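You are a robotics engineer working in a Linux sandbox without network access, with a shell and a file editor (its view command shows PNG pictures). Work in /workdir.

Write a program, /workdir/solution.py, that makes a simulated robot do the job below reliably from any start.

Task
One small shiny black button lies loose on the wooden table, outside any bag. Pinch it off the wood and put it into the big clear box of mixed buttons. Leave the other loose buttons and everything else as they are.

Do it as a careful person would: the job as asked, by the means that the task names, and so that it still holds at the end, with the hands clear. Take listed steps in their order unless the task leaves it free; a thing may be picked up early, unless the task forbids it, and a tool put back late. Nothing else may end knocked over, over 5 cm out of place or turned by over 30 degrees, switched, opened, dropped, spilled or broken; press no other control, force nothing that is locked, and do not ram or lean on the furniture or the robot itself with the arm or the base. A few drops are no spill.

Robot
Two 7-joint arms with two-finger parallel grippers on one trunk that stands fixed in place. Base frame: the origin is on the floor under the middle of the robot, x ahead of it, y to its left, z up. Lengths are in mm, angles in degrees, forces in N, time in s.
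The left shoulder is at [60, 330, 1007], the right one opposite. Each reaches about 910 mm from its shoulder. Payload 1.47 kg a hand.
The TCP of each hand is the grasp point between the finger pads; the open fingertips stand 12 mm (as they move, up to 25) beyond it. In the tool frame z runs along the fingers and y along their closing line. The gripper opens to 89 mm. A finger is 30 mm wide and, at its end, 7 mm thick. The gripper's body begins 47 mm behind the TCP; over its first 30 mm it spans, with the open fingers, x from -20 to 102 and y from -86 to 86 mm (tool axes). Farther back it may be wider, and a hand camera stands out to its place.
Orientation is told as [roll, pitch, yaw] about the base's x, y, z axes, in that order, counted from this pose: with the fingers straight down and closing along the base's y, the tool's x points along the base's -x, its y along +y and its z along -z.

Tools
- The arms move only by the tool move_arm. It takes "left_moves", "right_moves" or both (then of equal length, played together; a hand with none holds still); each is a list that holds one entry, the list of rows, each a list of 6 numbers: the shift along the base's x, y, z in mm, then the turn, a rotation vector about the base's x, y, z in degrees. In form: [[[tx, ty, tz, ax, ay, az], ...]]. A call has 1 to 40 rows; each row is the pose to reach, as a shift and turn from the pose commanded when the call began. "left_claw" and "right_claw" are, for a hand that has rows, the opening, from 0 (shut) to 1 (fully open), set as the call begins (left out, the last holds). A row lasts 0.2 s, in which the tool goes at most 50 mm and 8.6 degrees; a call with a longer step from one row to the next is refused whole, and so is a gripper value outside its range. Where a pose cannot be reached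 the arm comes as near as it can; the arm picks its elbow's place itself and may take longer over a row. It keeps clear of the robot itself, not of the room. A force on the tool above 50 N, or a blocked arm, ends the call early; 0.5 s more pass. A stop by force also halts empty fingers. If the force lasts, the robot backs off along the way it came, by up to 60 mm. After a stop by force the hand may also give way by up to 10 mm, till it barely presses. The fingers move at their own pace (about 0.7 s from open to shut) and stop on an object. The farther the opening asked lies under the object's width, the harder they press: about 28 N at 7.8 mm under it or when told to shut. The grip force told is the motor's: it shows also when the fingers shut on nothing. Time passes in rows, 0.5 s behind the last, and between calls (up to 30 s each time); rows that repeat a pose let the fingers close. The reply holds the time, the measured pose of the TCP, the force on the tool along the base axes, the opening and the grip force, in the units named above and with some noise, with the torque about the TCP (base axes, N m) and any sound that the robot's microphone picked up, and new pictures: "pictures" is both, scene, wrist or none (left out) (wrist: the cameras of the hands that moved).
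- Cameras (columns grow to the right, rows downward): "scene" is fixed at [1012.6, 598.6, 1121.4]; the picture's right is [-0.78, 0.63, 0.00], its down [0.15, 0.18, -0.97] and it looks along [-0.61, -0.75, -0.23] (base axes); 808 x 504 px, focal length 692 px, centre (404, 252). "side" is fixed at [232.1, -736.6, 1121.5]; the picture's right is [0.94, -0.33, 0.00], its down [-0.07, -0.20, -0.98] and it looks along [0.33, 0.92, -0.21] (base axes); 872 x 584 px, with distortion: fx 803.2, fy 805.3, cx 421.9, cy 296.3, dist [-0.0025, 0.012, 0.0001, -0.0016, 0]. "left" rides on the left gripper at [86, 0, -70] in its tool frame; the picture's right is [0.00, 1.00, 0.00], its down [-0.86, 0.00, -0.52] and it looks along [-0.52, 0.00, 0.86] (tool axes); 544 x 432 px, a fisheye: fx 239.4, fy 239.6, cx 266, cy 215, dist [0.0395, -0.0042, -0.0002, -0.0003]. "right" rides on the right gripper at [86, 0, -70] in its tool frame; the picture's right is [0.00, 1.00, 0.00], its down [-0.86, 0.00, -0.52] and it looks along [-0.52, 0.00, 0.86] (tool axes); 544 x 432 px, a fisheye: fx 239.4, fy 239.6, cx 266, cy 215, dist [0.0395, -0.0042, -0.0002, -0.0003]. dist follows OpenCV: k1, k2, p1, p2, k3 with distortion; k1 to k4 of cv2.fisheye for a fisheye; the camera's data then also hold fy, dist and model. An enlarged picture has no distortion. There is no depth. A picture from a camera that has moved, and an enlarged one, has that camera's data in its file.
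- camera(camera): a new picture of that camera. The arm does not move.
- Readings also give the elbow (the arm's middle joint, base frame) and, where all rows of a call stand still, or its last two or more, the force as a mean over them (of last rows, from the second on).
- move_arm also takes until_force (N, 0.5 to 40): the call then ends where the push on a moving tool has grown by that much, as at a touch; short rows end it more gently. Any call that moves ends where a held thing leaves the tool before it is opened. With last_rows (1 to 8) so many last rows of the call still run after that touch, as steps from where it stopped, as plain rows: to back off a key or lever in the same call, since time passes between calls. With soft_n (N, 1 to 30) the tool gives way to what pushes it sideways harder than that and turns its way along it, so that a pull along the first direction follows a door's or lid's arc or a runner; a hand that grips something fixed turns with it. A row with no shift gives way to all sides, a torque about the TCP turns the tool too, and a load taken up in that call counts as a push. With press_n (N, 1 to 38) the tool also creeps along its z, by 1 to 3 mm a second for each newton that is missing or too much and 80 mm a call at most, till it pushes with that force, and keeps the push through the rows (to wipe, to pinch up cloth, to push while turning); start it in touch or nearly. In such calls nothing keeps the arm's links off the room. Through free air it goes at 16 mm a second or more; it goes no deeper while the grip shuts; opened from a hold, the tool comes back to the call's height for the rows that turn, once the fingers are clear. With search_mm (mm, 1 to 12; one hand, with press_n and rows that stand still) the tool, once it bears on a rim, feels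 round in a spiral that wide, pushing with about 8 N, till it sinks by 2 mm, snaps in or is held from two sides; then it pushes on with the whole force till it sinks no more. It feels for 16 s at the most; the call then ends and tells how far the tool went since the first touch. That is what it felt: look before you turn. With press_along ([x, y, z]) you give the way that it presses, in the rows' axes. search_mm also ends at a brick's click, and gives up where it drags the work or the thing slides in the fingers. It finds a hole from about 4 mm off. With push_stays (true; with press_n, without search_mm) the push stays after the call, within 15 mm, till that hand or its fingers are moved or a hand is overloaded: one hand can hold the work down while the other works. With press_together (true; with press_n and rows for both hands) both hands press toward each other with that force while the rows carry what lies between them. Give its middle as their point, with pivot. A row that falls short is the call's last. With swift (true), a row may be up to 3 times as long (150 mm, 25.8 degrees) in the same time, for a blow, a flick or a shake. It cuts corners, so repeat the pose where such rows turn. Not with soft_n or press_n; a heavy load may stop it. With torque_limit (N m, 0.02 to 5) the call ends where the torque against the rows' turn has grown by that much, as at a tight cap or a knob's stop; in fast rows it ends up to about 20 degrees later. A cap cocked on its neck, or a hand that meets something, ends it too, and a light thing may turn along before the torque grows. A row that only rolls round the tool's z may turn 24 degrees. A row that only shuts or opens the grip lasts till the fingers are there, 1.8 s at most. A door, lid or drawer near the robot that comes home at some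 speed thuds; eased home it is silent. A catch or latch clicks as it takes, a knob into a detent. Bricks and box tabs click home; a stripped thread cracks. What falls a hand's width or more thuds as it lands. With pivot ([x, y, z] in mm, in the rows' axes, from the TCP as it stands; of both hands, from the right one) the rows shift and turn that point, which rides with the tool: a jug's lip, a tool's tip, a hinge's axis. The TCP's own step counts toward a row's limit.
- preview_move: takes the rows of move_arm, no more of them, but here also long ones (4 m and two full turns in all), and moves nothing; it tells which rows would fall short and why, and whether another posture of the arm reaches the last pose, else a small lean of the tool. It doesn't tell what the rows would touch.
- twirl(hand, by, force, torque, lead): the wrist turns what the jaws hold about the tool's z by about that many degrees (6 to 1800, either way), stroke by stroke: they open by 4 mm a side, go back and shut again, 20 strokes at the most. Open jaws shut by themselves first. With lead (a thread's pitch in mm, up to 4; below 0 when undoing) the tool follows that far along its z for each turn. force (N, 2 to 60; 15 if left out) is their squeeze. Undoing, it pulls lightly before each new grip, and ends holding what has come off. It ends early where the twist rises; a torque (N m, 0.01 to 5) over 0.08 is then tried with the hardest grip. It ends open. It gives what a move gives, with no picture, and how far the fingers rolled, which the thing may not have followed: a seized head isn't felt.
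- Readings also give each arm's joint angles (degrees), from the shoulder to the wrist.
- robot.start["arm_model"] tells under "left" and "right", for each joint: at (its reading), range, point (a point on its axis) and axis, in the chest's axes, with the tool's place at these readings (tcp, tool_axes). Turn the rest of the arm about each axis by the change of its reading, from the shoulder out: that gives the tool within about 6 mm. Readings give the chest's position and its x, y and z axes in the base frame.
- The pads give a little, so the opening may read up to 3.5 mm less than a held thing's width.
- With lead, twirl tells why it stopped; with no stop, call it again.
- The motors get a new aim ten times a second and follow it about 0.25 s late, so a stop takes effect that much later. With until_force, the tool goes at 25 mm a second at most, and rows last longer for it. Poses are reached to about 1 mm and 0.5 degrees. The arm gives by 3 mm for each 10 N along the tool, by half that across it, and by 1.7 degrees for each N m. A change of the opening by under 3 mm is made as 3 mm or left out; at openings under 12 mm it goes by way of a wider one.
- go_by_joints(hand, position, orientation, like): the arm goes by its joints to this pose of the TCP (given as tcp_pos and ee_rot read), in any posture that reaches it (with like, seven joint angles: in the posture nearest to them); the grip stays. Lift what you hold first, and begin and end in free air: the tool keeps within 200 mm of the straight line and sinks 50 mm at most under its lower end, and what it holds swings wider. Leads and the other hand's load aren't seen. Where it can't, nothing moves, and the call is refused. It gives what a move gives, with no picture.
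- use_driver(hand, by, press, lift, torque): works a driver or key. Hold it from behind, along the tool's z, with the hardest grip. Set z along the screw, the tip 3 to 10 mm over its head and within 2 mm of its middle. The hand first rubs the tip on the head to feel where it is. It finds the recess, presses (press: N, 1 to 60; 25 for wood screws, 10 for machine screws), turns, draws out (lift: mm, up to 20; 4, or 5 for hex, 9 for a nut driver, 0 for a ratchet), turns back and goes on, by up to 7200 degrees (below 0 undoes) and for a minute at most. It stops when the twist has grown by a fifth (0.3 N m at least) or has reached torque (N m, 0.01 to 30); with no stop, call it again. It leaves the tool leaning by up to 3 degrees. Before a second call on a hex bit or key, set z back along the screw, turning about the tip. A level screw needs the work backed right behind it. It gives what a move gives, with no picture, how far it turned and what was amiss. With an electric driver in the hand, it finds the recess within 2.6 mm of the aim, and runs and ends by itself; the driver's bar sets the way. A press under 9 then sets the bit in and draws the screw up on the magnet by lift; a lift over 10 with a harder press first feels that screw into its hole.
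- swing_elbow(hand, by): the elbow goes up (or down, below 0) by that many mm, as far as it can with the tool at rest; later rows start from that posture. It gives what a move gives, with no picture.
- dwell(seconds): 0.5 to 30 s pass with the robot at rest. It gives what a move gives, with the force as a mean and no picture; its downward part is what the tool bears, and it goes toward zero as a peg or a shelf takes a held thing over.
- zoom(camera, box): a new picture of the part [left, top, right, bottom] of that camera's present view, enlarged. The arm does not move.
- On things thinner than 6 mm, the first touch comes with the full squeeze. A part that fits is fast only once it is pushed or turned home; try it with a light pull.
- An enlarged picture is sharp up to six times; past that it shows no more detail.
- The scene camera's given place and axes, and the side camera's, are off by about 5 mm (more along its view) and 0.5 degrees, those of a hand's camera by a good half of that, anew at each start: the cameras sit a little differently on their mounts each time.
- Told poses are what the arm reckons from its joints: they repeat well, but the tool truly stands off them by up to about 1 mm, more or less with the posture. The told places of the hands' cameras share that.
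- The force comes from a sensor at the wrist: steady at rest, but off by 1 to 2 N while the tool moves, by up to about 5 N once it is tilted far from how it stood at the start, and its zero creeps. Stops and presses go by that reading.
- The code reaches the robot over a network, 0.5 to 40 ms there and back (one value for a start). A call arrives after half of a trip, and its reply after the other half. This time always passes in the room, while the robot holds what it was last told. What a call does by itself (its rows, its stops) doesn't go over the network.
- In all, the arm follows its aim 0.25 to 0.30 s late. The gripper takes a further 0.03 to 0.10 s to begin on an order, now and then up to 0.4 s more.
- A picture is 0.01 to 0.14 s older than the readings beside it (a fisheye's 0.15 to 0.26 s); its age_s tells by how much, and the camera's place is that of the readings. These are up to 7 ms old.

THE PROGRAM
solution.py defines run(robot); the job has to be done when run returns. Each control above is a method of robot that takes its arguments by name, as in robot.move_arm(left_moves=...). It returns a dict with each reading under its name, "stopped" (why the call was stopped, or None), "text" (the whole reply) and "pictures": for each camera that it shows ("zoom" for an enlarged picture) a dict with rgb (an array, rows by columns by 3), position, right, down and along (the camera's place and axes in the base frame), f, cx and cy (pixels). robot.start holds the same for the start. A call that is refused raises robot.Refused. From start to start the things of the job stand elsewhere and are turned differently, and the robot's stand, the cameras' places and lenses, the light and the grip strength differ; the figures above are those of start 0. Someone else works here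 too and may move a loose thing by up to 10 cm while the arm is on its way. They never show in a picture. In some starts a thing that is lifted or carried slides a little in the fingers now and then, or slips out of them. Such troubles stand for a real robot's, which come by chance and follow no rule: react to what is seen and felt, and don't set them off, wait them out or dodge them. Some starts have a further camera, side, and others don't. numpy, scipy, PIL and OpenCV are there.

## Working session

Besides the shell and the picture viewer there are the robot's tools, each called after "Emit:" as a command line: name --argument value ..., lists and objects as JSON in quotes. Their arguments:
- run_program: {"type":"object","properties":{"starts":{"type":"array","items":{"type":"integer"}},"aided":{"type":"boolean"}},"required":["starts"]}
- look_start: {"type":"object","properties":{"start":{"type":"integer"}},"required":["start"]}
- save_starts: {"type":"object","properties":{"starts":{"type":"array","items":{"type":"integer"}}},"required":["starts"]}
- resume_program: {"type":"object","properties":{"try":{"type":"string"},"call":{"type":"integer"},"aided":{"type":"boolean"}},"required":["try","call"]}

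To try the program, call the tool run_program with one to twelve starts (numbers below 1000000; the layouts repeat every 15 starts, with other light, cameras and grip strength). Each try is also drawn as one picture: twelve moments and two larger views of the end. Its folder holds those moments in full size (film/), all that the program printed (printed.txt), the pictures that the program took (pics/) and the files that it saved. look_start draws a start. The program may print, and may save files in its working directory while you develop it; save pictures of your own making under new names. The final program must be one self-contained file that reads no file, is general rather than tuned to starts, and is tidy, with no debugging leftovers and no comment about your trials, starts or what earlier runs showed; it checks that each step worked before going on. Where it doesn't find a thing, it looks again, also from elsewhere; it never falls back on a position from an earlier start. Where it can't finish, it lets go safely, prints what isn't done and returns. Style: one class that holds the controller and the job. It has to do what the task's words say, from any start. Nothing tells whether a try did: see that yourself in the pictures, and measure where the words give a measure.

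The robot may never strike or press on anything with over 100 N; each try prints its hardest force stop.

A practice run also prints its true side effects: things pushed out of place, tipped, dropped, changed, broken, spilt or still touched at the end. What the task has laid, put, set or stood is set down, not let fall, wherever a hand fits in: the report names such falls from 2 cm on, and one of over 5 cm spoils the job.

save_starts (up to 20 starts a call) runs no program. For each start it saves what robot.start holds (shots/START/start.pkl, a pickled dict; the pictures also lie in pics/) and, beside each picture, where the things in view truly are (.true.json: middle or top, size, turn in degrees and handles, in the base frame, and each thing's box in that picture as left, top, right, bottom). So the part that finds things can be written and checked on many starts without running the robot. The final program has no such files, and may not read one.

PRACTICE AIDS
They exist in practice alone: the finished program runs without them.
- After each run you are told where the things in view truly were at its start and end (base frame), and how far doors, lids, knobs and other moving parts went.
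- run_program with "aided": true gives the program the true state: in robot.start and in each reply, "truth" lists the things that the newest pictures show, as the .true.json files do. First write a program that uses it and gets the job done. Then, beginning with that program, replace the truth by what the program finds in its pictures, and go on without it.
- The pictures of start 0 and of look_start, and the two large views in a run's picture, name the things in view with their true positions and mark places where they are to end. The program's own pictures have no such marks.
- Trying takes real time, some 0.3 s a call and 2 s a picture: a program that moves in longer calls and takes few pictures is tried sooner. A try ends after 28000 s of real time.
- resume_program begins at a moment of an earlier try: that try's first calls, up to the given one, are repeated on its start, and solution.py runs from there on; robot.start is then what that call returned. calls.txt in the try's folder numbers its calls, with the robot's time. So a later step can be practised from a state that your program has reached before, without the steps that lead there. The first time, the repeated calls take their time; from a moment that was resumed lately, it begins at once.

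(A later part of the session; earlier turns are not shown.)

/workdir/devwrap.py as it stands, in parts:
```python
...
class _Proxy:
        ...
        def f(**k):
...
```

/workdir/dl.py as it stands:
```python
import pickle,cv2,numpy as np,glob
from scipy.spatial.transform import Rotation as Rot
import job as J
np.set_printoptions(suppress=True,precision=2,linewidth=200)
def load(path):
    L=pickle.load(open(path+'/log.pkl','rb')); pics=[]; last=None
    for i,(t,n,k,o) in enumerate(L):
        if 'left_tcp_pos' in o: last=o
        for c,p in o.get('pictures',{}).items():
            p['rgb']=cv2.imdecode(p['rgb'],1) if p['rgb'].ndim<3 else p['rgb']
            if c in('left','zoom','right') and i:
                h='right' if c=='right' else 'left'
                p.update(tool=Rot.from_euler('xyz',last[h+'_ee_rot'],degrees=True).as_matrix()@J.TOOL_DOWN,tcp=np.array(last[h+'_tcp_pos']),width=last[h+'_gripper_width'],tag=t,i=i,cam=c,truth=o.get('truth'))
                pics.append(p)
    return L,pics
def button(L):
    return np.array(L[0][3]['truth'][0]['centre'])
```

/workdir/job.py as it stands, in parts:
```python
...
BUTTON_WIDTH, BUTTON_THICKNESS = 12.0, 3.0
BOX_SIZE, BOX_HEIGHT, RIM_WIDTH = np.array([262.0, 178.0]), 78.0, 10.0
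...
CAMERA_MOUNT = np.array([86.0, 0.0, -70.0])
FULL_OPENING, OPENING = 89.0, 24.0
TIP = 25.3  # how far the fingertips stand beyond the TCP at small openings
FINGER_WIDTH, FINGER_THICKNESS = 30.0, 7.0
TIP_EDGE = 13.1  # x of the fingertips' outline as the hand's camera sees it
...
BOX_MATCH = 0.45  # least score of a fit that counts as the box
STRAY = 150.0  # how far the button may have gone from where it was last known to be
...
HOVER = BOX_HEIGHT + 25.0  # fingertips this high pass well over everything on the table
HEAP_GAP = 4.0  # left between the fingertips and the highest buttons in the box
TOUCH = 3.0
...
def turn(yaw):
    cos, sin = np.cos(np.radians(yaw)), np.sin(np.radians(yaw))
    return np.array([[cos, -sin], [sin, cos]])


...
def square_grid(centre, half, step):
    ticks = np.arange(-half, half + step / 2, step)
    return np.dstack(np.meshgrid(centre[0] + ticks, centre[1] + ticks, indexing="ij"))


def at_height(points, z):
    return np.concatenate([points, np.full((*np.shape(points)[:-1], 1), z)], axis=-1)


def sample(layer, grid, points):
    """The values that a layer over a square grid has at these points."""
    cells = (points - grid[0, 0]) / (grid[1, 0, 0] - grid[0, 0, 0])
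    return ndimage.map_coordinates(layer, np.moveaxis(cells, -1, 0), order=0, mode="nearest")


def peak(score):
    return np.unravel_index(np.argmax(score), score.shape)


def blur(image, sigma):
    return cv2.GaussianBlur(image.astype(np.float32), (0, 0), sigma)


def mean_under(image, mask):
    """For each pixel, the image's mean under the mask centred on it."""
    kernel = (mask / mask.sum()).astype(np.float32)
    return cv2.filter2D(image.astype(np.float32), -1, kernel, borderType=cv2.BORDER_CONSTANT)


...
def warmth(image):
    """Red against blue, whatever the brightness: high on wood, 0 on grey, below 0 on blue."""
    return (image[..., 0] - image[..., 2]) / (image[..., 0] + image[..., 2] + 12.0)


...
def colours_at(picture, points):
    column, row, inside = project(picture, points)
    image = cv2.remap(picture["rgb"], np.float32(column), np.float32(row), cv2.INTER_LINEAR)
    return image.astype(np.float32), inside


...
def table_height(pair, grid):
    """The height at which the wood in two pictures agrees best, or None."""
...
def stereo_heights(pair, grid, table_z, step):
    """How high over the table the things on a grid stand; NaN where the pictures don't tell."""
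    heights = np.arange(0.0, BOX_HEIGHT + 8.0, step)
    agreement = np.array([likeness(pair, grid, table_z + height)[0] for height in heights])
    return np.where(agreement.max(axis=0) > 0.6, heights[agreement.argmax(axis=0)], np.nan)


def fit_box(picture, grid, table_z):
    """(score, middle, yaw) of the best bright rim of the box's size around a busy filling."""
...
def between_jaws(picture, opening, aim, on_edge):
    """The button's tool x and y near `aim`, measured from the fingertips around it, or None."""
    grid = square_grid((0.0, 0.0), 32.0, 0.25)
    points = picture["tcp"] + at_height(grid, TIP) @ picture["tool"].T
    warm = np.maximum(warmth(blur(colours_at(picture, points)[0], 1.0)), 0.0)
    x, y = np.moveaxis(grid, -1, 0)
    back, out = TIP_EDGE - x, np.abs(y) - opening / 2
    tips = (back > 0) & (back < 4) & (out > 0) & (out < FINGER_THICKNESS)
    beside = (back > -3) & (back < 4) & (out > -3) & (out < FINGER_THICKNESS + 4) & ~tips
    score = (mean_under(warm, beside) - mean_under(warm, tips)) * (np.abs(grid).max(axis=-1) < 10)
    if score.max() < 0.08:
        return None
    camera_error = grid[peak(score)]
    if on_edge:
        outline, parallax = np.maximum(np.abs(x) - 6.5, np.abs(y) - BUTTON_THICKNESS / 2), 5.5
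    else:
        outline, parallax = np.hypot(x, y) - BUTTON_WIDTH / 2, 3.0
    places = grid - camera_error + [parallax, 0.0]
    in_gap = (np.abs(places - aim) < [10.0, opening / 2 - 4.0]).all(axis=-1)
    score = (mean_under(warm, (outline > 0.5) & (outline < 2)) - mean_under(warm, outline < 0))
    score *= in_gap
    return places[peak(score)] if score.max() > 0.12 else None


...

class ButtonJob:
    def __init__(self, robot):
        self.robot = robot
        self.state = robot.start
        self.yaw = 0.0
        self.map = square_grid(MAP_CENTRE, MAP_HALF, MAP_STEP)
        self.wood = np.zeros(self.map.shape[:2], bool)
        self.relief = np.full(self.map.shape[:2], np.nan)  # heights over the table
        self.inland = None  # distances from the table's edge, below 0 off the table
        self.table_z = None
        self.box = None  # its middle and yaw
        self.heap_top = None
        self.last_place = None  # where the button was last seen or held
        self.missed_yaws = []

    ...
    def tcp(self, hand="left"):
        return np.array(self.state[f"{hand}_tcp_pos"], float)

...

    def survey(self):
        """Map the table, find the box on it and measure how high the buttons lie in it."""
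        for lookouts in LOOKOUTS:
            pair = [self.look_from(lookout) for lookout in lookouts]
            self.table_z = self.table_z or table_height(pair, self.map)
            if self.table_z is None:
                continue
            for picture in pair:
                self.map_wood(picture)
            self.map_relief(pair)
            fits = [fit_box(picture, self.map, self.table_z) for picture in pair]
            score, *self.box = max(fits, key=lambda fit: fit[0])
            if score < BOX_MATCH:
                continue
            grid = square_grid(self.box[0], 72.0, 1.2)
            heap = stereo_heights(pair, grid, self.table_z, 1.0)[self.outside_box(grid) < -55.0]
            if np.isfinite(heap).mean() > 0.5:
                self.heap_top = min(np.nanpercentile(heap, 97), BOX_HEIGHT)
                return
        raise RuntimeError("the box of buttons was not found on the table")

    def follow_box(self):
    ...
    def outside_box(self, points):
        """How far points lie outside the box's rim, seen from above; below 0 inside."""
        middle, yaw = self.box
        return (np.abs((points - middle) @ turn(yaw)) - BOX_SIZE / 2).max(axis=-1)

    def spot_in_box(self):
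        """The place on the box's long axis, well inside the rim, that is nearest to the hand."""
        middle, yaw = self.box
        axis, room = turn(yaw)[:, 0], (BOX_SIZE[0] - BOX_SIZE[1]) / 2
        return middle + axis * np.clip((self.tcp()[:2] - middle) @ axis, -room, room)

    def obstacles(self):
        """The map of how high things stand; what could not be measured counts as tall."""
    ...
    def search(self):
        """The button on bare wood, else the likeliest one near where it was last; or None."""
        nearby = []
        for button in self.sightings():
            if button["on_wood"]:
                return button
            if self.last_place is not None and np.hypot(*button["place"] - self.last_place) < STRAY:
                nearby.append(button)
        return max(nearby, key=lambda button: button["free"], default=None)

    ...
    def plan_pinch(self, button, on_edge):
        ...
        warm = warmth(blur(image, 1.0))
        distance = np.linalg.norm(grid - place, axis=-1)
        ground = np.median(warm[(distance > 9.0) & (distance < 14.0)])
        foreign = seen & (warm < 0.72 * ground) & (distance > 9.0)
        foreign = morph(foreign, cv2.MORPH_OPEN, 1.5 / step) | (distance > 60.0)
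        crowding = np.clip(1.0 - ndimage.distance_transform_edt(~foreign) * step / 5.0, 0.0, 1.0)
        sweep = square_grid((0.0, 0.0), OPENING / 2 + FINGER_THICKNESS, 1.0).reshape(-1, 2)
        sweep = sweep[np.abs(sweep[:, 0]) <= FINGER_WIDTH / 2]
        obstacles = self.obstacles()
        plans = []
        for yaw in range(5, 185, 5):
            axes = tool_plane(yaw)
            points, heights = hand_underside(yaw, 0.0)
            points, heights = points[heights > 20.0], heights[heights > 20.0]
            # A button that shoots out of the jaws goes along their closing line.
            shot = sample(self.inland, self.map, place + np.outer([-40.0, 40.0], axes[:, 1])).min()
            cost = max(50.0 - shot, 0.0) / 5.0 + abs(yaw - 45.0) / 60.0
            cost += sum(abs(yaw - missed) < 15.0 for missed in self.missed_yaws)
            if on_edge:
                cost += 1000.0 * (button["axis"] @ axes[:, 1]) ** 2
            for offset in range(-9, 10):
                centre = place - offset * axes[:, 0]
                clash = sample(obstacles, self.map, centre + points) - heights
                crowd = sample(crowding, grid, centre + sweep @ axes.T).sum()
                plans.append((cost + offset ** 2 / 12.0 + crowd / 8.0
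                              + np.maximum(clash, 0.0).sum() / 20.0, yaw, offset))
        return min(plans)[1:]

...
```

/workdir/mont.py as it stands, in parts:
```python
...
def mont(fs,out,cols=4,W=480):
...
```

```bash
cd /workdir; cat > t22.py <<'EOF'
from dl import *
from job import *
S=pickle.load(open('jaws.pkl','rb'))
def bj(picture, opening, aim, on_edge, kw, kd):
    grid = square_grid((0.0, 0.0), 32.0, 0.25)
    points = picture["tcp"] + at_height(grid, TIP) @ picture["tool"].T
    image = blur(colours_at(picture, points)[0], 1.0)
    warm = kw*np.maximum(warmth(image), 0.0)+kd*np.log(image[...,0]+12)
    x, y = np.moveaxis(grid, -1, 0)
    back, out = TIP_EDGE - x, np.abs(y) - opening / 2
    tips = (back > 0) & (back < 4) & (out > 0) & (out < FINGER_THICKNESS)
    beside = (back > -3) & (back < 4) & (out > -3) & (out < FINGER_THICKNESS + 4) & ~tips
    score = (mean_under(warm, beside) - mean_under(warm, tips)) * (np.abs(grid).max(axis=-1) < 10)
    s1=score.max()
    camera_error = grid[peak(score)]
    if on_edge:
        outline, parallax = np.maximum(np.abs(x) - 6.5, np.abs(y) - BUTTON_THICKNESS / 2), 5.5
    else:
        outline, parallax = np.hypot(x, y) - BUTTON_WIDTH / 2, 3.0
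    places = grid - camera_error + [parallax, 0.0]
    in_gap = (np.abs(places - aim) < [10.0, opening / 2 - 4.0]).all(axis=-1)
    score = (mean_under(warm, (outline > 0.5) & (outline < 2)) - mean_under(warm, outline < 0))
    score *= in_gap
    return places[peak(score)],s1,score.max(),camera_error
for kw,kd in ((1,0),(0,.3),(1,.3),(.5,.3)):
    print('----',kw,kd); E=[]
    for p in S:
        e=p['tilt'] is not None and 45<p['tilt']<135
        r,s1,s2,ce=bj(p,p['width'],np.array([np.round(p['tr'][0]),0.]),e,kw,kd)
        d=r-p['tr']
        if np.abs(d).max()>2: print(p['run'],p['i'],'tr',p['tr'],'got',r,round(float(s1),2),round(float(s2),2),ce,p['tilt'])
        else: E.append([*d,s1,s2])
    print(len(E),np.mean(E,0),np.std(E,0),np.min(E,0))
EOF
python t22.py
```

```text
---- 1 0
009_start6 59 tr [3.14 0.53] got [5.25 0.75] 0.28 0.39 [-1.75 -1.25] 0
014_start31 28 tr [22.7 -7.9] got [29.   -7.25] 0.17 0.33 [-3.5  2. ] 0
014_start4 27 tr [ 5.83 -5.26] got [-2.25 -4.5 ] 0.17 0.17 [3. 9.] 0
014_start4 32 tr [ 1.74 -0.28] got [ 4. -1.] 0.21 0.27 [ 1. -1.] 0
015_start36 33 tr [-0.75 -0.76] got [ 2.   -2.75] 0.16 0.31 [2.25 1.75] 0
015_start36 38 tr [-2.69  2.06] got [0.  0.5] 0.15 0.3 [2.  1.5] 0
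015_start4 126 tr [-0.06  2.88] got [ 9.75 -6.25] 0.13 0.14 [ 2. -1.] 0
015_start4 131 tr [-9.76  8.13] got [-19.75   7.75] 0.03 0.05 [ 5.5  -0.75] 8
015_start4 230 tr [-0.15  1.76] got [-2.75  7.75] 0.02 0.03 [7.   7.25] 0
015_start4 329 tr [2.82 2.51] got [10.25 -6.5 ] 0.17 0.11 [-5.    7.75] 0
015_start4 526 tr [0.47 1.76] got [9.   2.75] 0.08 0.07 [-8.25 -9.75] 0
015_start4 626 tr [-0.69  1.31] got [-3.    7.75] 0.02 0.04 [6.25 7.5 ] 0
015_start4 724 tr [3.16 2.28] got [ 9.75 -6.5 ] 0.18 0.11 [-4.25  7.5 ] 0
015_start4 922 tr [-0.67  1.66] got [8.75 2.5 ] 0.08 0.08 [-8.25 -9.75] 0
015_start4 1023 tr [0.31 1.93] got [-4.   7.5] 0.02 0.04 [5.5 8. ] 0
72 [0.26 0.03 0.21 0.28] [0.65 0.62 0.03 0.05] [-1.41 -1.03  0.15  0.11]
---- 0 0.3
009_start0 21 tr [-1.46 -1.87] got [ 2. -1.] 0.17 0.14 [ 1.75 -1.  ] 0
010_start19 23 tr [-10.04   0.34] got [-7.25  1.5 ] 0.16 0.19 [-1. -3.] 0
010_start19 28 tr [-5.09 -0.42] got [-2.25  0.5 ] 0.16 0.18 [-0.5 -3. ] 0
011_start10 20 tr [2.43 1.4 ] got [6.75 2.  ] 0.2 0.14 [ 0.75 -1.5 ] 0
011_start10 25 tr [-1.13  0.27] got [3.25 0.75] 0.2 0.13 [ 0.75 -1.5 ] 0
011_start19 20 tr [-9.09  1.33] got [-6.75  1.5 ] 0.15 0.19 [-1.25 -2.25] 0
011_start19 25 tr [-6.38  0.25] got [-4.    0.75] 0.15 0.18 [-0.5  -2.25] 0
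011_start22 20 tr [-1.44 -0.23] got [0.25 2.  ] 0.14 0.14 [-1.25 -0.25] 0
011_start22 25 tr [ 1.59 -1.77] got [3.5  0.25] 0.14 0.13 [-1.25 -0.25] 0
011_start25 23 tr [-2.52  2.9 ] got [0.75 4.5 ] 0.18 0.14 [ 2.25 -2.25] 0
011_start25 28 tr [-0.71 -0.28] got [3.25 1.  ] 0.18 0.14 [ 1.75 -2.  ] 0
011_start28 20 tr [ 4.38 -0.42] got [9. 0.] 0.2 0.13 [2. 0.] 0
011_start9 20 tr [11.8 -3.3] got [15.  0.] 0.17 0.2 [-6.  0.] 0
011_start9 25 tr [ 8.34 -1.39] got [11.25  0.  ] 0.19 0.16 [-6.25  1.  ] 0
012_start11 64 tr [ 1.65 -2.68] got [ 5.  -1.5] 0.16 0.13 [-1.25  2.75] 0
012_start15 22 tr [-2.64  4.9 ] got [1.   4.75] 0.17 0.15 [ 4.25 -4.  ] 0
012_start15 27 tr [-1.27  0.12] got [2.75 0.75] 0.17 0.14 [ 3.5 -4. ] 0
012_start16 22 tr [2.29 1.5 ] got [5.75 1.5 ] 0.18 0.14 [ 0.75 -1.75] 0
012_start16 27 tr [-0.36  0.96] got [3. 1.] 0.19 0.15 [ 0.5 -1.5] 0
012_start17 22 tr [-2.13  1.02] got [1.75 1.5 ] 0.17 0.17 [0.75 0.  ] 0
012_start18 77 tr [ 0.28 -2.16] got [3. 0.] 0.15 0.14 [-4.    1.25] 0
013_start11 22 tr [ 2.08 -2.21] got [ 5.25 -0.75] 0.16 0.12 [-1.    2.75] 0
013_start16 23 tr [2.47 1.35] got [6.  1.5] 0.19 0.14 [ 0.75 -1.75] 0
013_start18 22 tr [ 2.12 -2.45] got [ 4.5  -0.25] 0.15 0.14 [-4.    1.25] 0
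013_start18 27 tr [-0.57 -0.1 ] got [2. 2.] 0.15 0.15 [-4.25  1.  ] 0
013_start20 25 tr [-0.35  1.63] got [2.5 2. ] 0.18 0.17 [ 0.75 -1.5 ] 0
013_start23 24 tr [-0.68  0.78] got [1.75 1.5 ] 0.17 0.14 [ 0.75 -0.75] 0
013_start24 22 tr [6.41 1.28] got [10.    1.75] 0.22 0.13 [ 3.5 -1. ] 0
013_start27 22 tr [ 3.19 -1.33] got [ 6.5 -0.5] 0.17 0.14 [-1.75  1.25] 0
014_start27 22 tr [ 3.79 -1.91] got [ 7.   -1.25] 0.18 0.14 [-1.75  1.25] 0
014_start30 52 tr [0.57 0.32] got [3.25 1.75] 0.16 0.14 [ 2.25 -1.  ] 0
014_start31 28 tr [22.7 -7.9] got [29.25 -7.25] 0.19 0.23 [-3.25  1.75] 0
014_start31 43 tr [ 3.69 -2.66] got [ 7.25 -2.25] 0.16 0.14 [-2.5   1.75] 0
014_start4 22 tr [-4.25  2.21] got [0.25 2.  ] 0.19 0.14 [ 1.5  -1.25] 0
014_start4 27 tr [ 5.83 -5.26] got [ 3.25 -5.75] 0.21 0.17 [ 1.   -1.25] 0
014_start4 32 tr [ 1.74 -0.28] got [-7.    6.75] 0.18 0.13 [ 1.5  -1.25] 0
014_start4 59 tr [-3.63  1.6 ] got [0.75 1.5 ] 0.19 0.14 [ 1.5  -1.25] 0
015_start30 25 tr [0.71 0.28] got [3.25 1.75] 0.15 0.15 [ 2. -1.] 0
015_start33 20 tr [-2.89  0.54] got [0.5  0.75] 0.15 0.16 [ 0.75 -0.25] 0
015_start33 25 tr [-1.16  1.06] got [2.5  1.25] 0.15 0.16 [0.5 0. ] 0
015_start35 22 tr [2.08 3.11] got [4.75 4.75] 0.16 0.12 [-3. -4.] 0
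015_start35 27 tr [ 0.66 -0.99] got [3.5  0.75] 0.16 0.12 [-3.25 -3.75] 0
015_start36 33 tr [-0.75 -0.76] got [ 1.75 -2.25] 0.17 0.24 [3.5 1.5] 0
015_start36 38 tr [-2.69  2.06] got [0.   0.75] 0.18 0.25 [3.   1.25] 0
015_start37 20 tr [2.7  0.46] got [6.25 1.  ] 0.17 0.13 [-0.25 -0.25] 0
015_start4 20 tr [-4.79  1.93] got [-0.25  2.  ] 0.19 0.14 [ 1.75 -1.5 ] 0
015_start4 126 tr [-0.06  2.88] got [5.5  2.25] 0.2 0.35 [-1.75 -0.75] 0
015_start4 131 tr [-9.76  8.13] got [-0.25 -3.75] 0.04 0.02 [ 1.25 -1.25] 8
015_start4 230 tr [-0.15  1.76] got [4.5 2.5] 0.01 0.04 [-9.75  0.25] 0
015_start4 329 tr [2.82 2.51] got [5.25 2.25] 0.24 0.33 [ 1.5  -1.25] 0
015_start4 427 tr [0.38 1.89] got [8.25 1.75] 0.2 0.34 [-4.  -0.5] 0
015_start4 526 tr [0.47 1.76] got [9.25 3.  ] 0.2 0.39 [-5.25 -2.  ] 0
015_start4 626 tr [-0.69  1.31] got [-10.75   4.25] 0.01 0.02 [ 6.5  -2.25] 0
015_start4 724 tr [3.16 2.28] got [5.25 2.  ] 0.24 0.33 [ 2.   -1.25] 0
015_start4 823 tr [0.76 2.02] got [10.  2.] 0.2 0.35 [-5.75 -0.75] 0
015_start4 922 tr [-0.67  1.66] got [7.5 2. ] 0.21 0.39 [-3.25 -1.5 ] 0
015_start4 1023 tr [0.31 1.93] got [-9.75  4.25] 0.02 0.02 [ 5.  -1.5] 0
015_start4 1121 tr [2.61 1.14] got [5.  1.5] 0.23 0.33 [ 1.5  -1.25] 0
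29 [0.52 0.47 0.17 0.16] [0.92 0.57 0.02 0.04] [-1.63 -0.56  0.14  0.14]
---- 1 0.3
014_start31 28 tr [22.7 -7.9] got [29.   -7.25] 0.36 0.56 [-3.25  1.75] 0
014_start4 27 tr [ 5.83 -5.26] got [13.   -4.75] 0.37 0.31 [ 1.   -1.25] 0
014_start4 32 tr [ 1.74 -0.28] got [ 4.   -0.75] 0.39 0.32 [ 1.25 -1.25] 0
015_start36 33 tr [-0.75 -0.76] got [ 2.   -2.75] 0.32 0.54 [2.75 1.75] 0
015_start36 38 tr [-2.69  2.06] got [-0.25  0.75] 0.32 0.53 [2.75 1.25] 0
015_start4 126 tr [-0.06  2.88] got [2.25 2.25] 0.27 0.37 [ 0.5 -0.5] 0
015_start4 131 tr [-9.76  8.13] got [-1.75 -3.5 ] 0.04 0.02 [ 4.5  -1.25] 8
015_start4 230 tr [-0.15  1.76] got [-9.75  7.75] 0.02 0.03 [ 9.75 -8.25] 0
015_start4 427 tr [0.38 1.89] got [6.25 1.75] 0.24 0.37 [-3.   -0.25] 0
015_start4 526 tr [0.47 1.76] got [8.5 2.5] 0.2 0.4 [-5.25 -1.25] 0
015_start4 626 tr [-0.69  1.31] got [-9.75 -6.  ] 0.03 0.03 [ 6.5  -1.75] 0
015_start4 823 tr [0.76 2.02] got [7.5  1.75] 0.22 0.37 [-4.25 -0.25] 0
015_start4 922 tr [-0.67  1.66] got [6.5 2. ] 0.24 0.4 [-3.25 -1.25] 0
015_start4 1023 tr [0.31 1.93] got [-9.5 -7. ] 0.03 0.03 [ 5.5  -0.75] 0
73 [0.21 0.25 0.38 0.41] [0.79 0.62 0.04 0.07] [-1.56 -0.78  0.29  0.27]
---- 0.5 0.3
011_start9 20 tr [11.8 -3.3] got [12.5  -1.25] 0.25 0.32 [-6.25  1.  ] 0
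013_start24 22 tr [6.41 1.28] got [10.    1.75] 0.35 0.15 [ 3.25 -1.  ] 0
014_start31 28 tr [22.7 -7.9] got [29.   -7.25] 0.28 0.39 [-3.25  1.75] 0
014_start4 27 tr [ 5.83 -5.26] got [0.   6.75] 0.29 0.22 [ 1.   -1.25] 0
014_start4 32 tr [ 1.74 -0.28] got [ 4.5  -0.75] 0.29 0.2 [ 1.25 -1.25] 0
015_start36 33 tr [-0.75 -0.76] got [ 2.   -2.25] 0.25 0.39 [3.  1.5] 0
015_start36 38 tr [-2.69  2.06] got [0.   0.75] 0.25 0.39 [2.75 1.25] 0
015_start4 126 tr [-0.06  2.88] got [3.5 2. ] 0.23 0.35 [-0.25 -0.5 ] 0
015_start4 131 tr [-9.76  8.13] got [-0.25 -4.25] 0.04 0.02 [ 1.75 -1.  ] 8
015_start4 230 tr [-0.15  1.76] got [-9.75  7.75] 0.01 0.02 [ 9.75 -8.5 ] 0
015_start4 427 tr [0.38 1.89] got [7.25 1.5 ] 0.22 0.35 [-3.5  -0.25] 0
015_start4 526 tr [0.47 1.76] got [9.  2.5] 0.2 0.39 [-5.25 -1.5 ] 0
015_start4 626 tr [-0.69  1.31] got [-10.75   4.75] 0.02 0.02 [ 6.5 -2. ] 0
015_start4 823 tr [0.76 2.02] got [9. 2.] 0.21 0.35 [-5.  -0.5] 0
015_start4 922 tr [-0.67  1.66] got [7.25 2.  ] 0.23 0.39 [-3.25 -1.5 ] 0
015_start4 1023 tr [0.31 1.93] got [-9.75  4.  ] 0.03 0.02 [ 5.25 -1.  ] 0
71 [0.18 0.3  0.28 0.28] [0.91 0.62 0.03 0.05] [-1.81 -0.78  0.22  0.19]
```

```bash
cd /workdir; cat t17.py; sed -n 340,365p job.py; cat runs/015_start30/printed.txt; tail -12 runs/015_start37/log.txt | cut -c1-200
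```

```text
from dl import *; from mont import mont
import sys,types
from scipy import ndimage
maps=[];ims=[]
for r in sorted(glob.glob('runs/01[234]*')):
    L,P=load(r)
    box=np.array([t for t in L[0][3]['truth'] if t['name']=='button box'][0]['centre'])
    F=[p for p in P if p['cam']=='left'][:2]
    G=J.square_grid(J.MAP_CENTRE,J.MAP_HALF,3.)
    z0=J.table_height(F,G)
    def fine(grid):
        lv=np.arange(z0-6,z0+6.1,1.); sc=[]
        for z in lv:
            a,w=J.likeness(F,grid,z); sc.append(a[w].sum()/max(w.sum(),1))
        return lv[np.argmax(sc)]
    z1=fine(G)
    spot=box[:2]+J.turn(-44)@[-50,0]
    z2=fine(J.square_grid(spot,200,2.))
    g=J.square_grid((0,0),100,1.2)@J.turn(-44).T+box[:2]+J.turn(-44)@[-30,0]
    lv=np.arange(z0+20,z0+84,1.)
    A=np.array([J.likeness(F,g,z)[0] for z in lv]); H=lv[A.argmax(0)]; ok=A.max(0)>.6
    H=ndimage.median_filter(H,5)
    loc=J.square_grid((0,0),100,1.2)+[-30,0]
    zone=(np.abs(loc[...,0]+45)<40)&(np.abs(loc[...,1])<30)
    p=np.percentile(H[zone&ok],[10,50,90,98])
    print(r[5:],box[:2],z0,z1,z2,'abs',p-740,'rel',p-z1,'near',p-z2,ok[zone].mean().round(2)); maps.append([p[2]-740,p[2]-z0,p[2]-z1,p[2]-z2])
    im=cv2.applyColorMap(np.clip((H-z1-35)*6,0,255).astype(np.uint8),cv2.COLORMAP_TURBO); im[~ok]=0; ims.append(im[::-1,::-1].copy())
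print(np.mean(maps,0),np.std(maps,0))
mont(ims[:15],'v/m.png',5,300)
        return bool(self.move(self.over(self.tcp()[:2], lowest), step=4.0, until_force=TOUCH))

    def let_go(self):
        """Open the fingers a little and draw them out, gently at first."""
        self.stay(5, opening=OPENING)
        if self.table_z is not None:
            self.rise(min(self.tip_height() + 24.0, HOVER), step=3.0)
            self.rise()

    def get_ready(self):
        post = [*WATCH_POST[:2], LOOK_Z + 60.0]
        self.play(self.rows(post, WATCH_POST[2], "right"), "right", OPENING)
        x, y, yaw = LOOKOUTS[0][1]
        try:
            self.state = self.robot.go_by_joints(hand="left", position=[x, y, LOOK_Z],
                                                 orientation=[0.0, 0.0, yaw], like=ELBOW_UP)
        except self.robot.Refused:
            print("The left arm goes on in the posture that it has.")

    # Looking

    def placed(self, picture, hand):
        """The picture, with the pose of the hand that took it."""
        tool = self.attitude(hand).as_matrix() @ TOOL_DOWN
        return {**picture, "tcp": self.tcp(hand), "tool": tool}

Done: the black button is in the box.
pinch:ok carry:ok set_down:ok(69) table_is_clear:ok
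39 w/table_is_clear/look_from/travel move_arm 7 67.0  [530.4, 150.6, 1040.8] 45.0 [-0.2, 0.6, 0.2] 23.7 0.0 
40 w/table_is_clear/look_from/look dwell  68.0  [531.1, 149.7, 1039.6] 45.0 [-0.5, 0.5, -0.1] 23.7 0.1 
41 w/table_is_clear/look_from/look camera  None       [([683.0, -23.0, 779.0], 152)]
42 w/table_is_clear/<genexpr>/scan/w/buttons_on_table/enlarge zoom  None       [([683.0, -23.0, 779.0], 152)]
43 w/table_is_clear/<genexpr>/scan/w/buttons_on_table/enlarge zoom  None       [([683.0, -23.0, 779.0], 152)]
44 w/table_is_clear/<genexpr>/scan/w/buttons_on_table/enlarge zoom  None       [([683.0, -23.0, 779.0], 152)]
45 w/table_is_clear/<genexpr>/scan/w/buttons_on_table/enlarge zoom  None       [([683.0, -23.0, 779.0], 151)]
46 w/table_is_clear/<genexpr>/scan/w/buttons_on_table/enlarge zoom  None       [([683.0, -23.0, 780.0], 151)]
47 w/table_is_clear/<genexpr>/scan/w/buttons_on_table/enlarge zoom  None       [([682.0, -23.0, 780.0], 152)]
48 w/table_is_clear/<genexpr>/scan/w/buttons_on_table/enlarge zoom  None       [([682.0, -23.0, 780.0], 152)]
49 w/table_is_clear/<genexpr>/scan/w/buttons_on_table/enlarge zoom  None       [([683.0, -23.0, 780.0], 152)]
   >> table_is_clear True h=275 w=23.7 out=158 heap=70.0
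```

```bash
cd /workdir; cat > t23.py <<'EOF'
from dl import *; from mont import mont
from scipy import ndimage
import re
ims=[]
for r in sorted(glob.glob('runs/01[45]*')):
    L,P=load(r)
    box=np.array([t for t in L[0][3]['truth'] if t['name']=='button box'][0]['centre'])
    F=[p for p in P if p['cam']=='left'][:2]
    G=J.square_grid(J.MAP_CENTRE,J.MAP_HALF,3.)
    z0=J.table_height(F,G)
    sc,mid,yaw=max([J.fit_box(p,G,z0) for p in F],key=lambda f:f[0])
    g=J.square_grid(mid,120,1.2)
    H=J.stereo_heights(F,g,z0,1.0)
    out=(np.abs((g-mid)@J.turn(yaw))-J.BOX_SIZE/2).max(-1)
    top=np.nanpercentile(H[out<-55],97)
    gap,near=ndimage.distance_transform_edt(np.isnan(H),return_indices=True)
    Hf=ndimage.median_filter(H[tuple(near)],5)
    disc=lambda r:np.linalg.norm(J.square_grid((0,0),round(r/1.2)*1.2,1.2),axis=-1)<=r
    hi=cv2.dilate(Hf,disc(27).astype(np.uint8)); lo=cv2.erode(np.where(gap>1,0,Hf),disc(8).astype(np.uint8))
    hi=np.minimum(hi,top+3)
    cost=hi-lo+1000*(out>-50)
    k=np.unravel_index(np.argmin(cost),cost.shape)
    rel=[(o['left_tcp_pos']) for t,n,kk,o in L if 'set_down/let_go/stay' in t]
    s=''
    if rel:
        q=np.array(rel[-1][:2]); s=f"used: hi {J.sample(hi,g,q[None])[0]} lo {J.sample(lo,g,q[None])[0]} at {J.sample(Hf,g,q[None])[0]}"
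    print(r[5:],z0,'top',top,'best',g[k],'local',(g[k]-mid)@J.turn(yaw),hi[k],lo[k],s)
    im=cv2.applyColorMap(np.clip((Hf-35)*6,0,255).astype(np.uint8),cv2.COLORMAP_TURBO); im[gap>1]=0
    im=cv2.resize(im,None,fx=2,fy=2,interpolation=0)
    cv2.circle(im,(2*int(k[1]),2*int(k[0])),45,(255,255,255),1);cv2.circle(im,(2*int(k[1]),2*int(k[0])),10,(255,255,255),1)
    if rel: c=((q-g[0,0])/1.2*2).astype(int); cv2.circle(im,(int(c[1]),int(c[0])),10,(0,0,0),2)
    cv2.putText(im,r[9:],(2,18),0,.6,(0,255,255),2)
    ims.append(im)
mont(ims,'v/m.png',4,400)
EOF
python t23.py
```

```text
014_start23 741.0 top 74.0 best [731.6   4. ] local [ 2.74 10.98] 75.0 73.0 used: hi 77.0 lo 0.0 at 56.0
014_start26 741.0 top 69.0 best [671.6 -71.6] local [-29.44 -33.43] 66.0 63.0 used: hi 70.0 lo 49.0 at 53.0
014_start27 744.0 top 67.0 best [695.6 -86.6] local [  0.33 -29.71] 64.0 62.0 used: hi 64.0 lo 42.0 at 44.0
014_start29 750.0 top 70.0 best [728.  -68.6] local [ 6.96 10.06] 70.0 67.0 used: hi 73.0 lo 0.0 at 46.0
014_start30 747.0 top 67.0 best [659.6 -63.2] local [ 7.89 14.29] 67.0 66.0 used: hi 62.0 lo 0.0 at 52.0
014_start31 738.0 top 71.0 best [662.6 -61.4] local [4.4  9.26] 72.0 70.0 used: hi 74.0 lo 54.0 at 55.0
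014_start32 744.0 top 71.0 best [674.6 -71. ] local [-31.94 -30.84] 70.0 66.0 used: hi 74.0 lo 46.0 at 51.0
014_start4 735.0 top 71.0 best [677.6 -68. ] local [-31.94 -30.84] 70.0 67.0 used: hi 67.0 lo 0.0 at 51.0
015_start13 741.0 top 69.0 best [ 693.2 -100.4] local [ 6.99 11.76] 71.0 68.0 used: hi 68.0 lo 57.0 at 59.0
015_start30 744.0 top 69.0 best [658.4 -66.8] local [ 9.52 10.87] 70.0 68.0 used: hi 70.0 lo 0.0 at 58.0
015_start31 741.0 top 69.0 best [628.4 -86.6] local [ -0.53 -30.54] 66.0 64.0 used: hi 72.0 lo 0.0 at 57.0
015_start33 744.0 top 69.0 best [695.  -35.6] local [ 6.96 10.06] 70.0 68.0 used: hi 72.0 lo 0.0 at 61.0
015_start35 744.0 top 71.0 best [677.6   2.2] local [-32.77 -29.98] 71.0 67.0 used: hi 73.0 lo 0.0 at 60.0
015_start36 738.0 top 69.0 best [695.  -30.2] local [ 5.3  11.79] 69.0 67.0 used: hi 69.0 lo 0.0 at 58.0
015_start37 738.0 top 70.0 best [735.2 -66.8] local [ 8.66 10.03] 71.0 68.0 used: hi 71.0 lo 43.0 at 63.0
015_start4 738.0 top 67.0 best [736.4 -64.4] local [ 7.86 12.59] 70.0 67.0 
```

View /workdir/v/m.png

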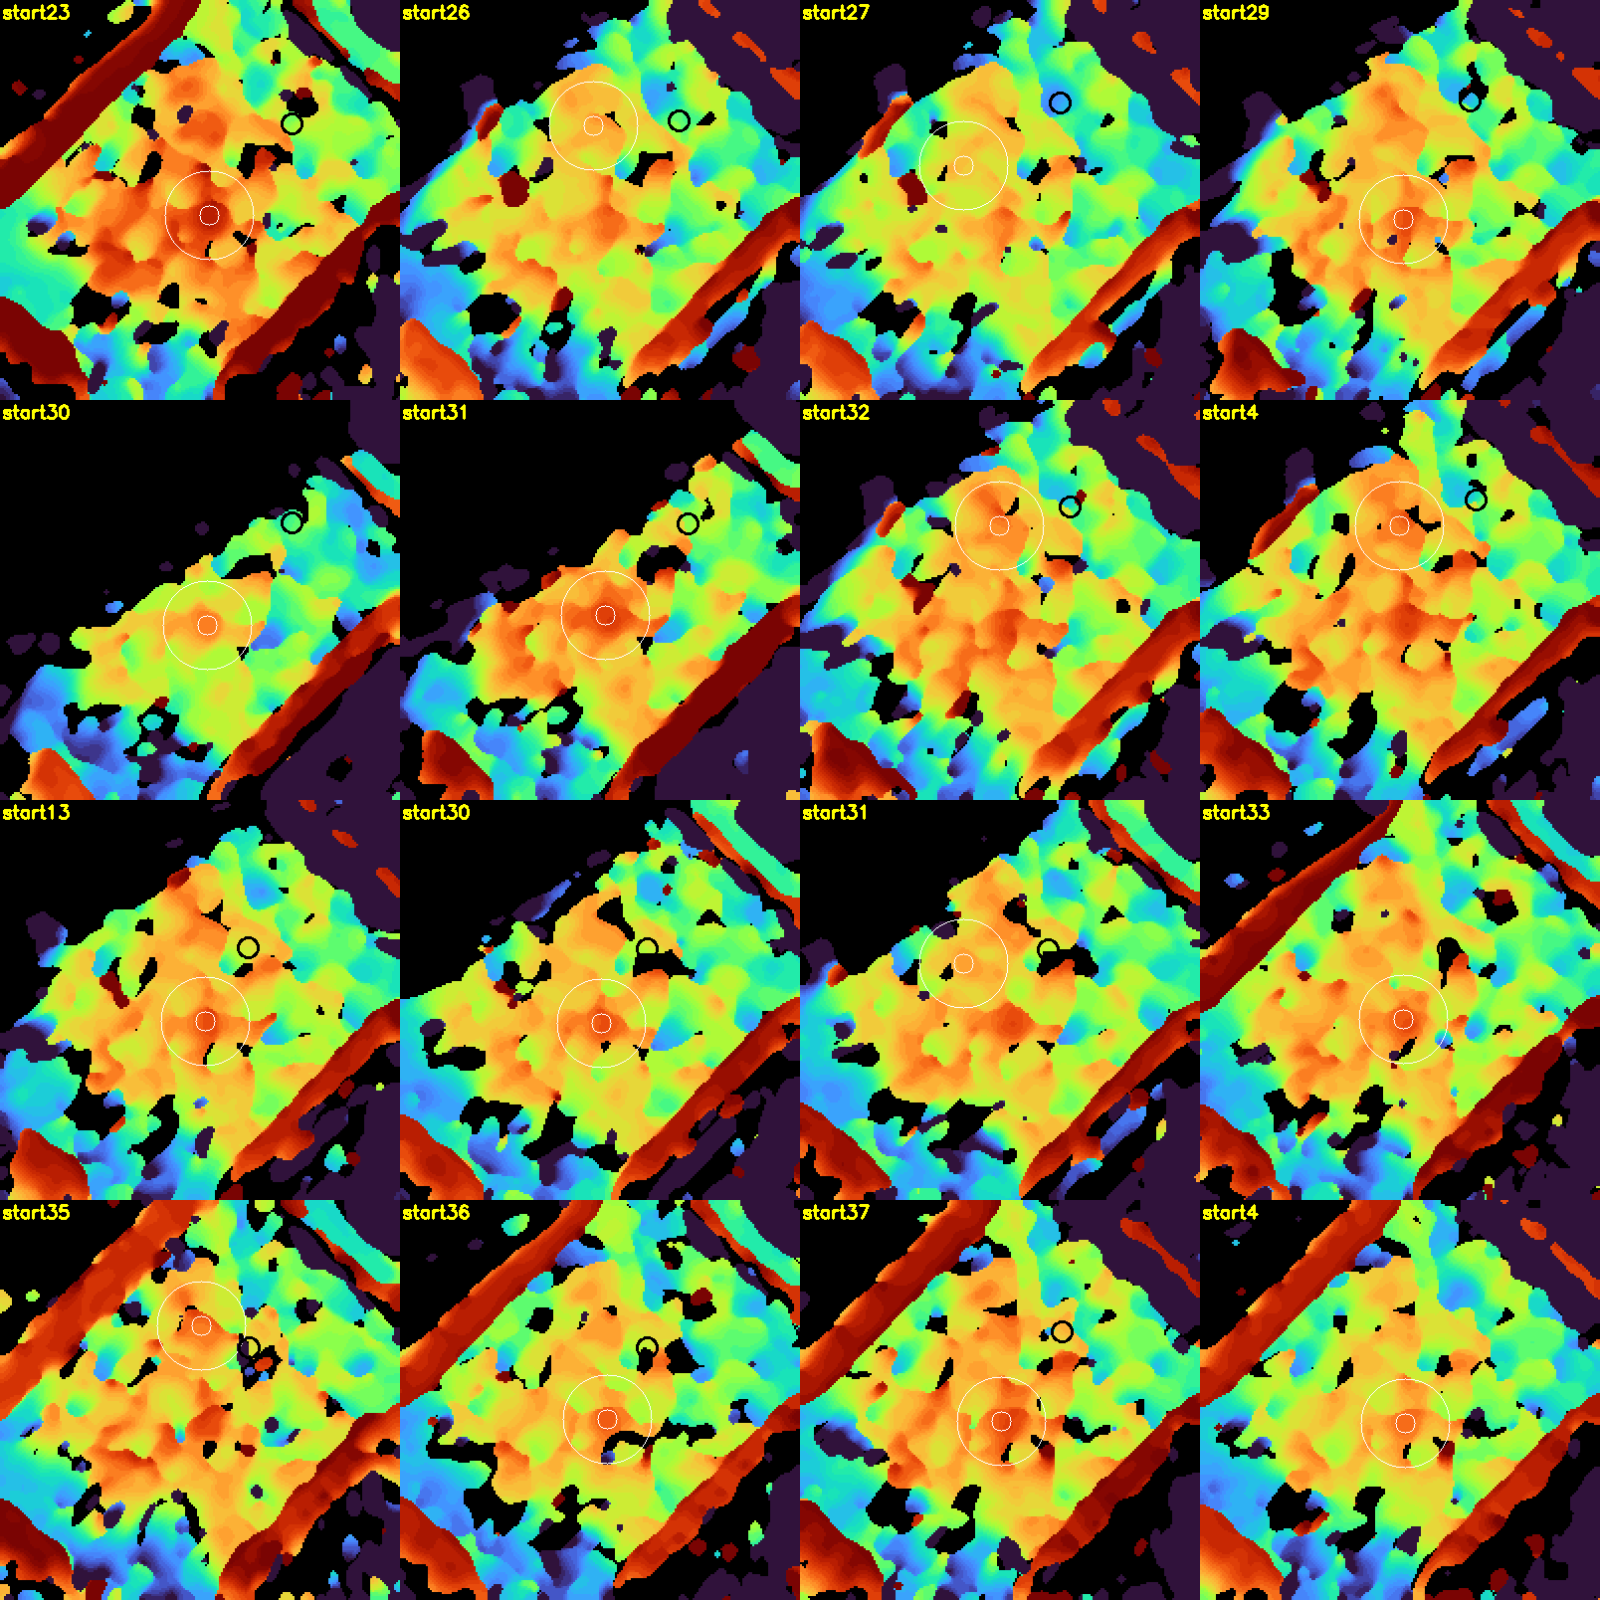

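```bash
cd /workdir; cp job.py job_v2.py; python - <<'EOF'
s=open('job.py').read()
def rep(a,b):
    global s
    assert s.count(a)==1,a
    s=s.replace(a,b)
rep('''HEAP_GAP = 4.0''','''HEAP_GAP = 6.0''')
rep('''    warm = np.maximum(warmth(blur(colours_at(picture, points)[0], 1.0)), 0.0)
''','''    image = blur(colours_at(picture, points)[0], 1.0)
    # The ground is warmer than the button and the fingers, or, where film covers it, brighter.
    ground = np.maximum(warmth(image), 0.0) + 0.3 * np.log(image[..., 0] + 12.0)
''')
rep('''    score = (mean_under(warm, beside) - mean_under(warm, tips)) * (np.abs(grid).max(axis=-1) < 10)
    if score.max() < 0.08:
''','''    score = mean_under(ground, beside) - mean_under(ground, tips)
    score *= np.abs(grid).max(axis=-1) < 10.0
    if score.max() < 0.18:
''')
rep('''    score = (mean_under(warm, (outline > 0.5) & (outline < 2)) - mean_under(warm, outline < 0))
    score *= in_gap
    return places[peak(score)] if score.max() > 0.12 else None
''','''    score = mean_under(ground, (outline > 0.5) & (outline < 2)) - mean_under(ground, outline < 0)
    score *= in_gap
    return places[peak(score)] if score.max() > 0.18 else None
''')
rep('''class ButtonJob:
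''','''def sight_lines():
    """Points on the camera's lines of sight to the fingertips: tool x and y, and height."""
    tips = np.array([[TIP_EDGE + 4.0, side * (OPENING / 2 + 4.0), 0.0] for side in (-1, 0, 1)])
    camera = [*CAMERA_MOUNT[:2], TIP - CAMERA_MOUNT[2]]
    lines = tips + np.linspace(0.2, 1.0, 20)[:, None, None] * (camera - tips)
    return lines[..., :2], lines[..., 2]


class ButtonJob:
''')
rep('''        self.heap_top = None
''','''        self.heap_top = None  # how high the buttons lie in the box
        self.landing = None  # a broad, high place on them, in the box's axes
''')
rep('''            grid = square_grid(self.box[0], 72.0, 1.2)
            heap = stereo_heights(pair, grid, self.table_z, 1.0)[self.outside_box(grid) < -55.0]
            if np.isfinite(heap).mean() > 0.5:
                self.heap_top = min(np.nanpercentile(heap, 97), BOX_HEIGHT)
                return
        raise RuntimeError("the box of buttons was not found on the table")
''','''            if score > BOX_MATCH and self.measure_heap(pair):
                return
        raise RuntimeError("the box of buttons was not found on the table")
''')
rep('''            if score < BOX_MATCH:
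                continue
''','')
rep('''    def survey(self):
''','''    def measure_heap(self, pair):
        """Find how high the buttons lie in the box and where to lay one more; False if unclear."""
        (middle, yaw), step = self.box, 1.2
        grid = square_grid(middle, 84.0, step)
        heights, inside = stereo_heights(pair, grid, self.table_z, 1.0), -self.outside_box(grid)
        if np.isfinite(heights[inside > 55.0]).mean() < 0.5:
            return False
        self.heap_top = min(np.nanpercentile(heights[inside > 55.0], 97), BOX_HEIGHT)
        depth = np.clip(np.nan_to_num(self.heap_top - heights, nan=15.0), 0.0, 15.0)
        spot = grid[peak(np.where(inside > 65.0, -blur(depth, 9.0 / step), -np.inf))]
        self.landing = (spot - middle) @ turn(yaw)
        return True

    def survey(self):
''')
rep('''    def spot_in_box(self):
        """The place on the box's long axis, well inside the rim, that is nearest to the hand."""
        middle, yaw = self.box
        axis, room = turn(yaw)[:, 0], (BOX_SIZE[0] - BOX_SIZE[1]) / 2
        return middle + axis * np.clip((self.tcp()[:2] - middle) @ axis, -room, room)
''','''    def spot_in_box(self):
        middle, yaw = self.box
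        return middle + turn(yaw) @ self.landing
''')
rep('''            if button["on_wood"]:
                return button
            if self.last_place is not None and np.hypot(*button["place"] - self.last_place) < STRAY:
                nearby.append(button)
''','''            moved = np.linalg.norm(button["place"] - self.last_place)
            if button["on_wood"] or (moved < 2 * BUTTON_WIDTH and button["free"] > 0.9):
                return button
            if moved < STRAY:
                nearby.append(button)
''')
rep('''        self.last_place = None  # where''','''        self.last_place = np.full(2, np.inf)  # where''')
rep('''        obstacles = self.obstacles()
        plans = []
''','''        obstacles = self.obstacles()
        sight, sight_heights = sight_lines()
        plans = []
''')
rep('''                crowd = sample(crowding, grid, centre + sweep @ axes.T).sum()
                plans.append((cost + offset ** 2 / 12.0 + crowd / 8.0
''','''                crowd = sample(crowding, grid, centre + sweep @ axes.T).sum()
                hidden = sample(obstacles, self.map, centre + sight @ axes.T) > sight_heights
                plans.append((cost + offset ** 2 / 12.0 + crowd / 8.0 + 4.0 * hidden.any()
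''')
open('job.py','w').write(s)
EOF
cat > t24.py <<'EOF'
from dl import *
import types
for r in sorted(glob.glob('runs/01[345]*')):
    L,P=load(r)
    F=[p for p in P if p['cam']=='left'][:2]
    j=J.ButtonJob(types.SimpleNamespace(start=L[0][3]))
    j.table_z=J.table_height(F,j.map)
    sc,*j.box=max([J.fit_box(p,j.map,j.table_z) for p in F],key=lambda f:f[0])
    print(r,j.measure_heap(F),j.heap_top,j.landing,j.spot_in_box())
EOF
python t24.py
```

```text
runs/013_start11 True 73.0 [ 7.83 10.9 ] [735.2 -62.6]
runs/013_start16 True 69.0 [ 6.96 10.06] [665.  -65.6]
runs/013_start18 True 69.0 [9.5  9.17] [696.2 -29. ]
runs/013_start20 True 70.0 [4.4  9.26] [731.6   1.6]
runs/013_start23 True 71.0 [ 6.99 11.76] [732.2   1.6]
runs/013_start24 True 69.0 [ 6.99 11.76] [732.2 -67.4]
runs/013_start26 True 69.0 [ 6.13 10.93] [728.  -64.4]
runs/013_start27 True 67.0 [ 7.83 10.9 ] [729.2 -62.6]
runs/014_start23 True 74.0 [4.4  9.26] [731.6   1.6]
runs/014_start26 True 69.0 [ 6.13 10.93] [728.  -64.4]
runs/014_start27 True 67.0 [10.36 10.  ] [730.4 -65. ]
runs/014_start29 True 70.0 [ 4.43 10.96] [726.8 -66.2]
runs/014_start30 True 67.0 [10.39 11.7 ] [659.6 -66.8]
runs/014_start31 True 71.0 [4.4  9.26] [662.6 -61.4]
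runs/014_start32 True 71.0 [ 9.58 14.26] [735.8 -67.4]
runs/014_start4 True 71.0 [ 6.13 10.93] [734.  -64.4]
runs/015_start13 True 69.0 [ 6.99 11.76] [ 693.2 -100.4]
runs/015_start30 True 69.0 [10.33  8.31] [657.2 -69.2]
runs/015_start31 True 69.0 [ 8.69 11.73] [664.4 -62.6]
runs/015_start33 True 69.0 [6.94 8.37] [693.8 -36.8]
runs/015_start35 True 71.0 [ 5.3  11.79] [734.    5.8]
runs/015_start36 True 69.0 [6.1  9.23] [693.8 -32.6]
runs/015_start37 True 70.0 [ 4.43 10.96] [732.8 -63.2]
runs/015_start4 True 67.0 [ 6.13 10.93] [734.  -64.4]
```

```bash
cd /workdir; sed 's/self.last_place = np.full(2, np.inf)/self.last_place = np.array([638.0, 17.0])/' job.py > /tmp/j.py; cat /tmp/j.py devwrap.py > solution.py; sed -n 28,36p runs/015_start4/calls.txt | cut -c1-200
```

```text
28 33.7 s dwell
29 33.7 s camera
30 38.3 s move_arm
31 40.0 s move_arm
32 42.0 s move_arm
33 43.0 s dwell
34 43.0 s camera
35 43.0 s zoom
36 43.0 s zoom
```

Emit:
resume_program --try "015_start4" --call 41 --aided true

```text
start 4: the program ran to its end; ended at 129 s after 128 calls; force stops 0; side effects: button black was dropped, not set down; small button was let fall 8 cm into its place; picture: runs/016_start4/film.png
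truly, at the start (base frame, mm): small button middle [474.0, 209.0, 741.0], turned -42.0 degrees; button box middle [722.0, -71.0, 779.0], turned -44.0 degrees; large button middle [608.0, 43.0, 742.0], turned 52.0 degrees; large button middle [625.0, 71.0, 742.0], turned 12.0 degrees; baseball cap middle [578.0, 316.0, 768.0]; zip bag middle [581.0, 124.0, 740.0]; large button middle [652.0, 87.0, 742.0], turned -28.0 degrees; small button middle [692.0, 108.0, 741.0], turned 79.0 degrees
truly, at the end (base frame, mm): small button middle [697.0, 132.0, 744.0], turned -72.0 degrees; button box middle [722.0, -71.0, 779.0], turned -44.0 degrees; zip bag middle [714.0, 137.0, 743.0]; small button middle [692.0, 108.0, 741.0], turned 79.0 degrees; large button middle [652.0, 87.0, 742.0], turned -28.0 degrees; zip bag middle [774.0, 125.0, 743.0]; zip bag middle [752.0, 191.0, 741.0]; zip bag middle [752.0, 209.0, 741.0]; large button middle [625.0, 71.0, 742.0], turned 12.0 degrees; zip bag middle [581.0, 124.0, 740.0]; bag of large cream buttons middle [822.0, 83.0, 753.0], turned -45.0 degrees; large button middle [778.0, 39.0, 742.0], turned 110.0 degrees; large button middle [608.0, 43.0, 742.0], turned 52.0 degrees; zip bag middle [784.0, 235.0, 742.0]; bag of blue buttons middle [839.0, 117.0, 746.0], turned -45.0 degrees; bag of small white buttons middle [848.0, 160.0, 753.0], turned -45.0 degrees
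Not done: the black button is not in the box, since the hand did not get over the box.
pinch:ok
```

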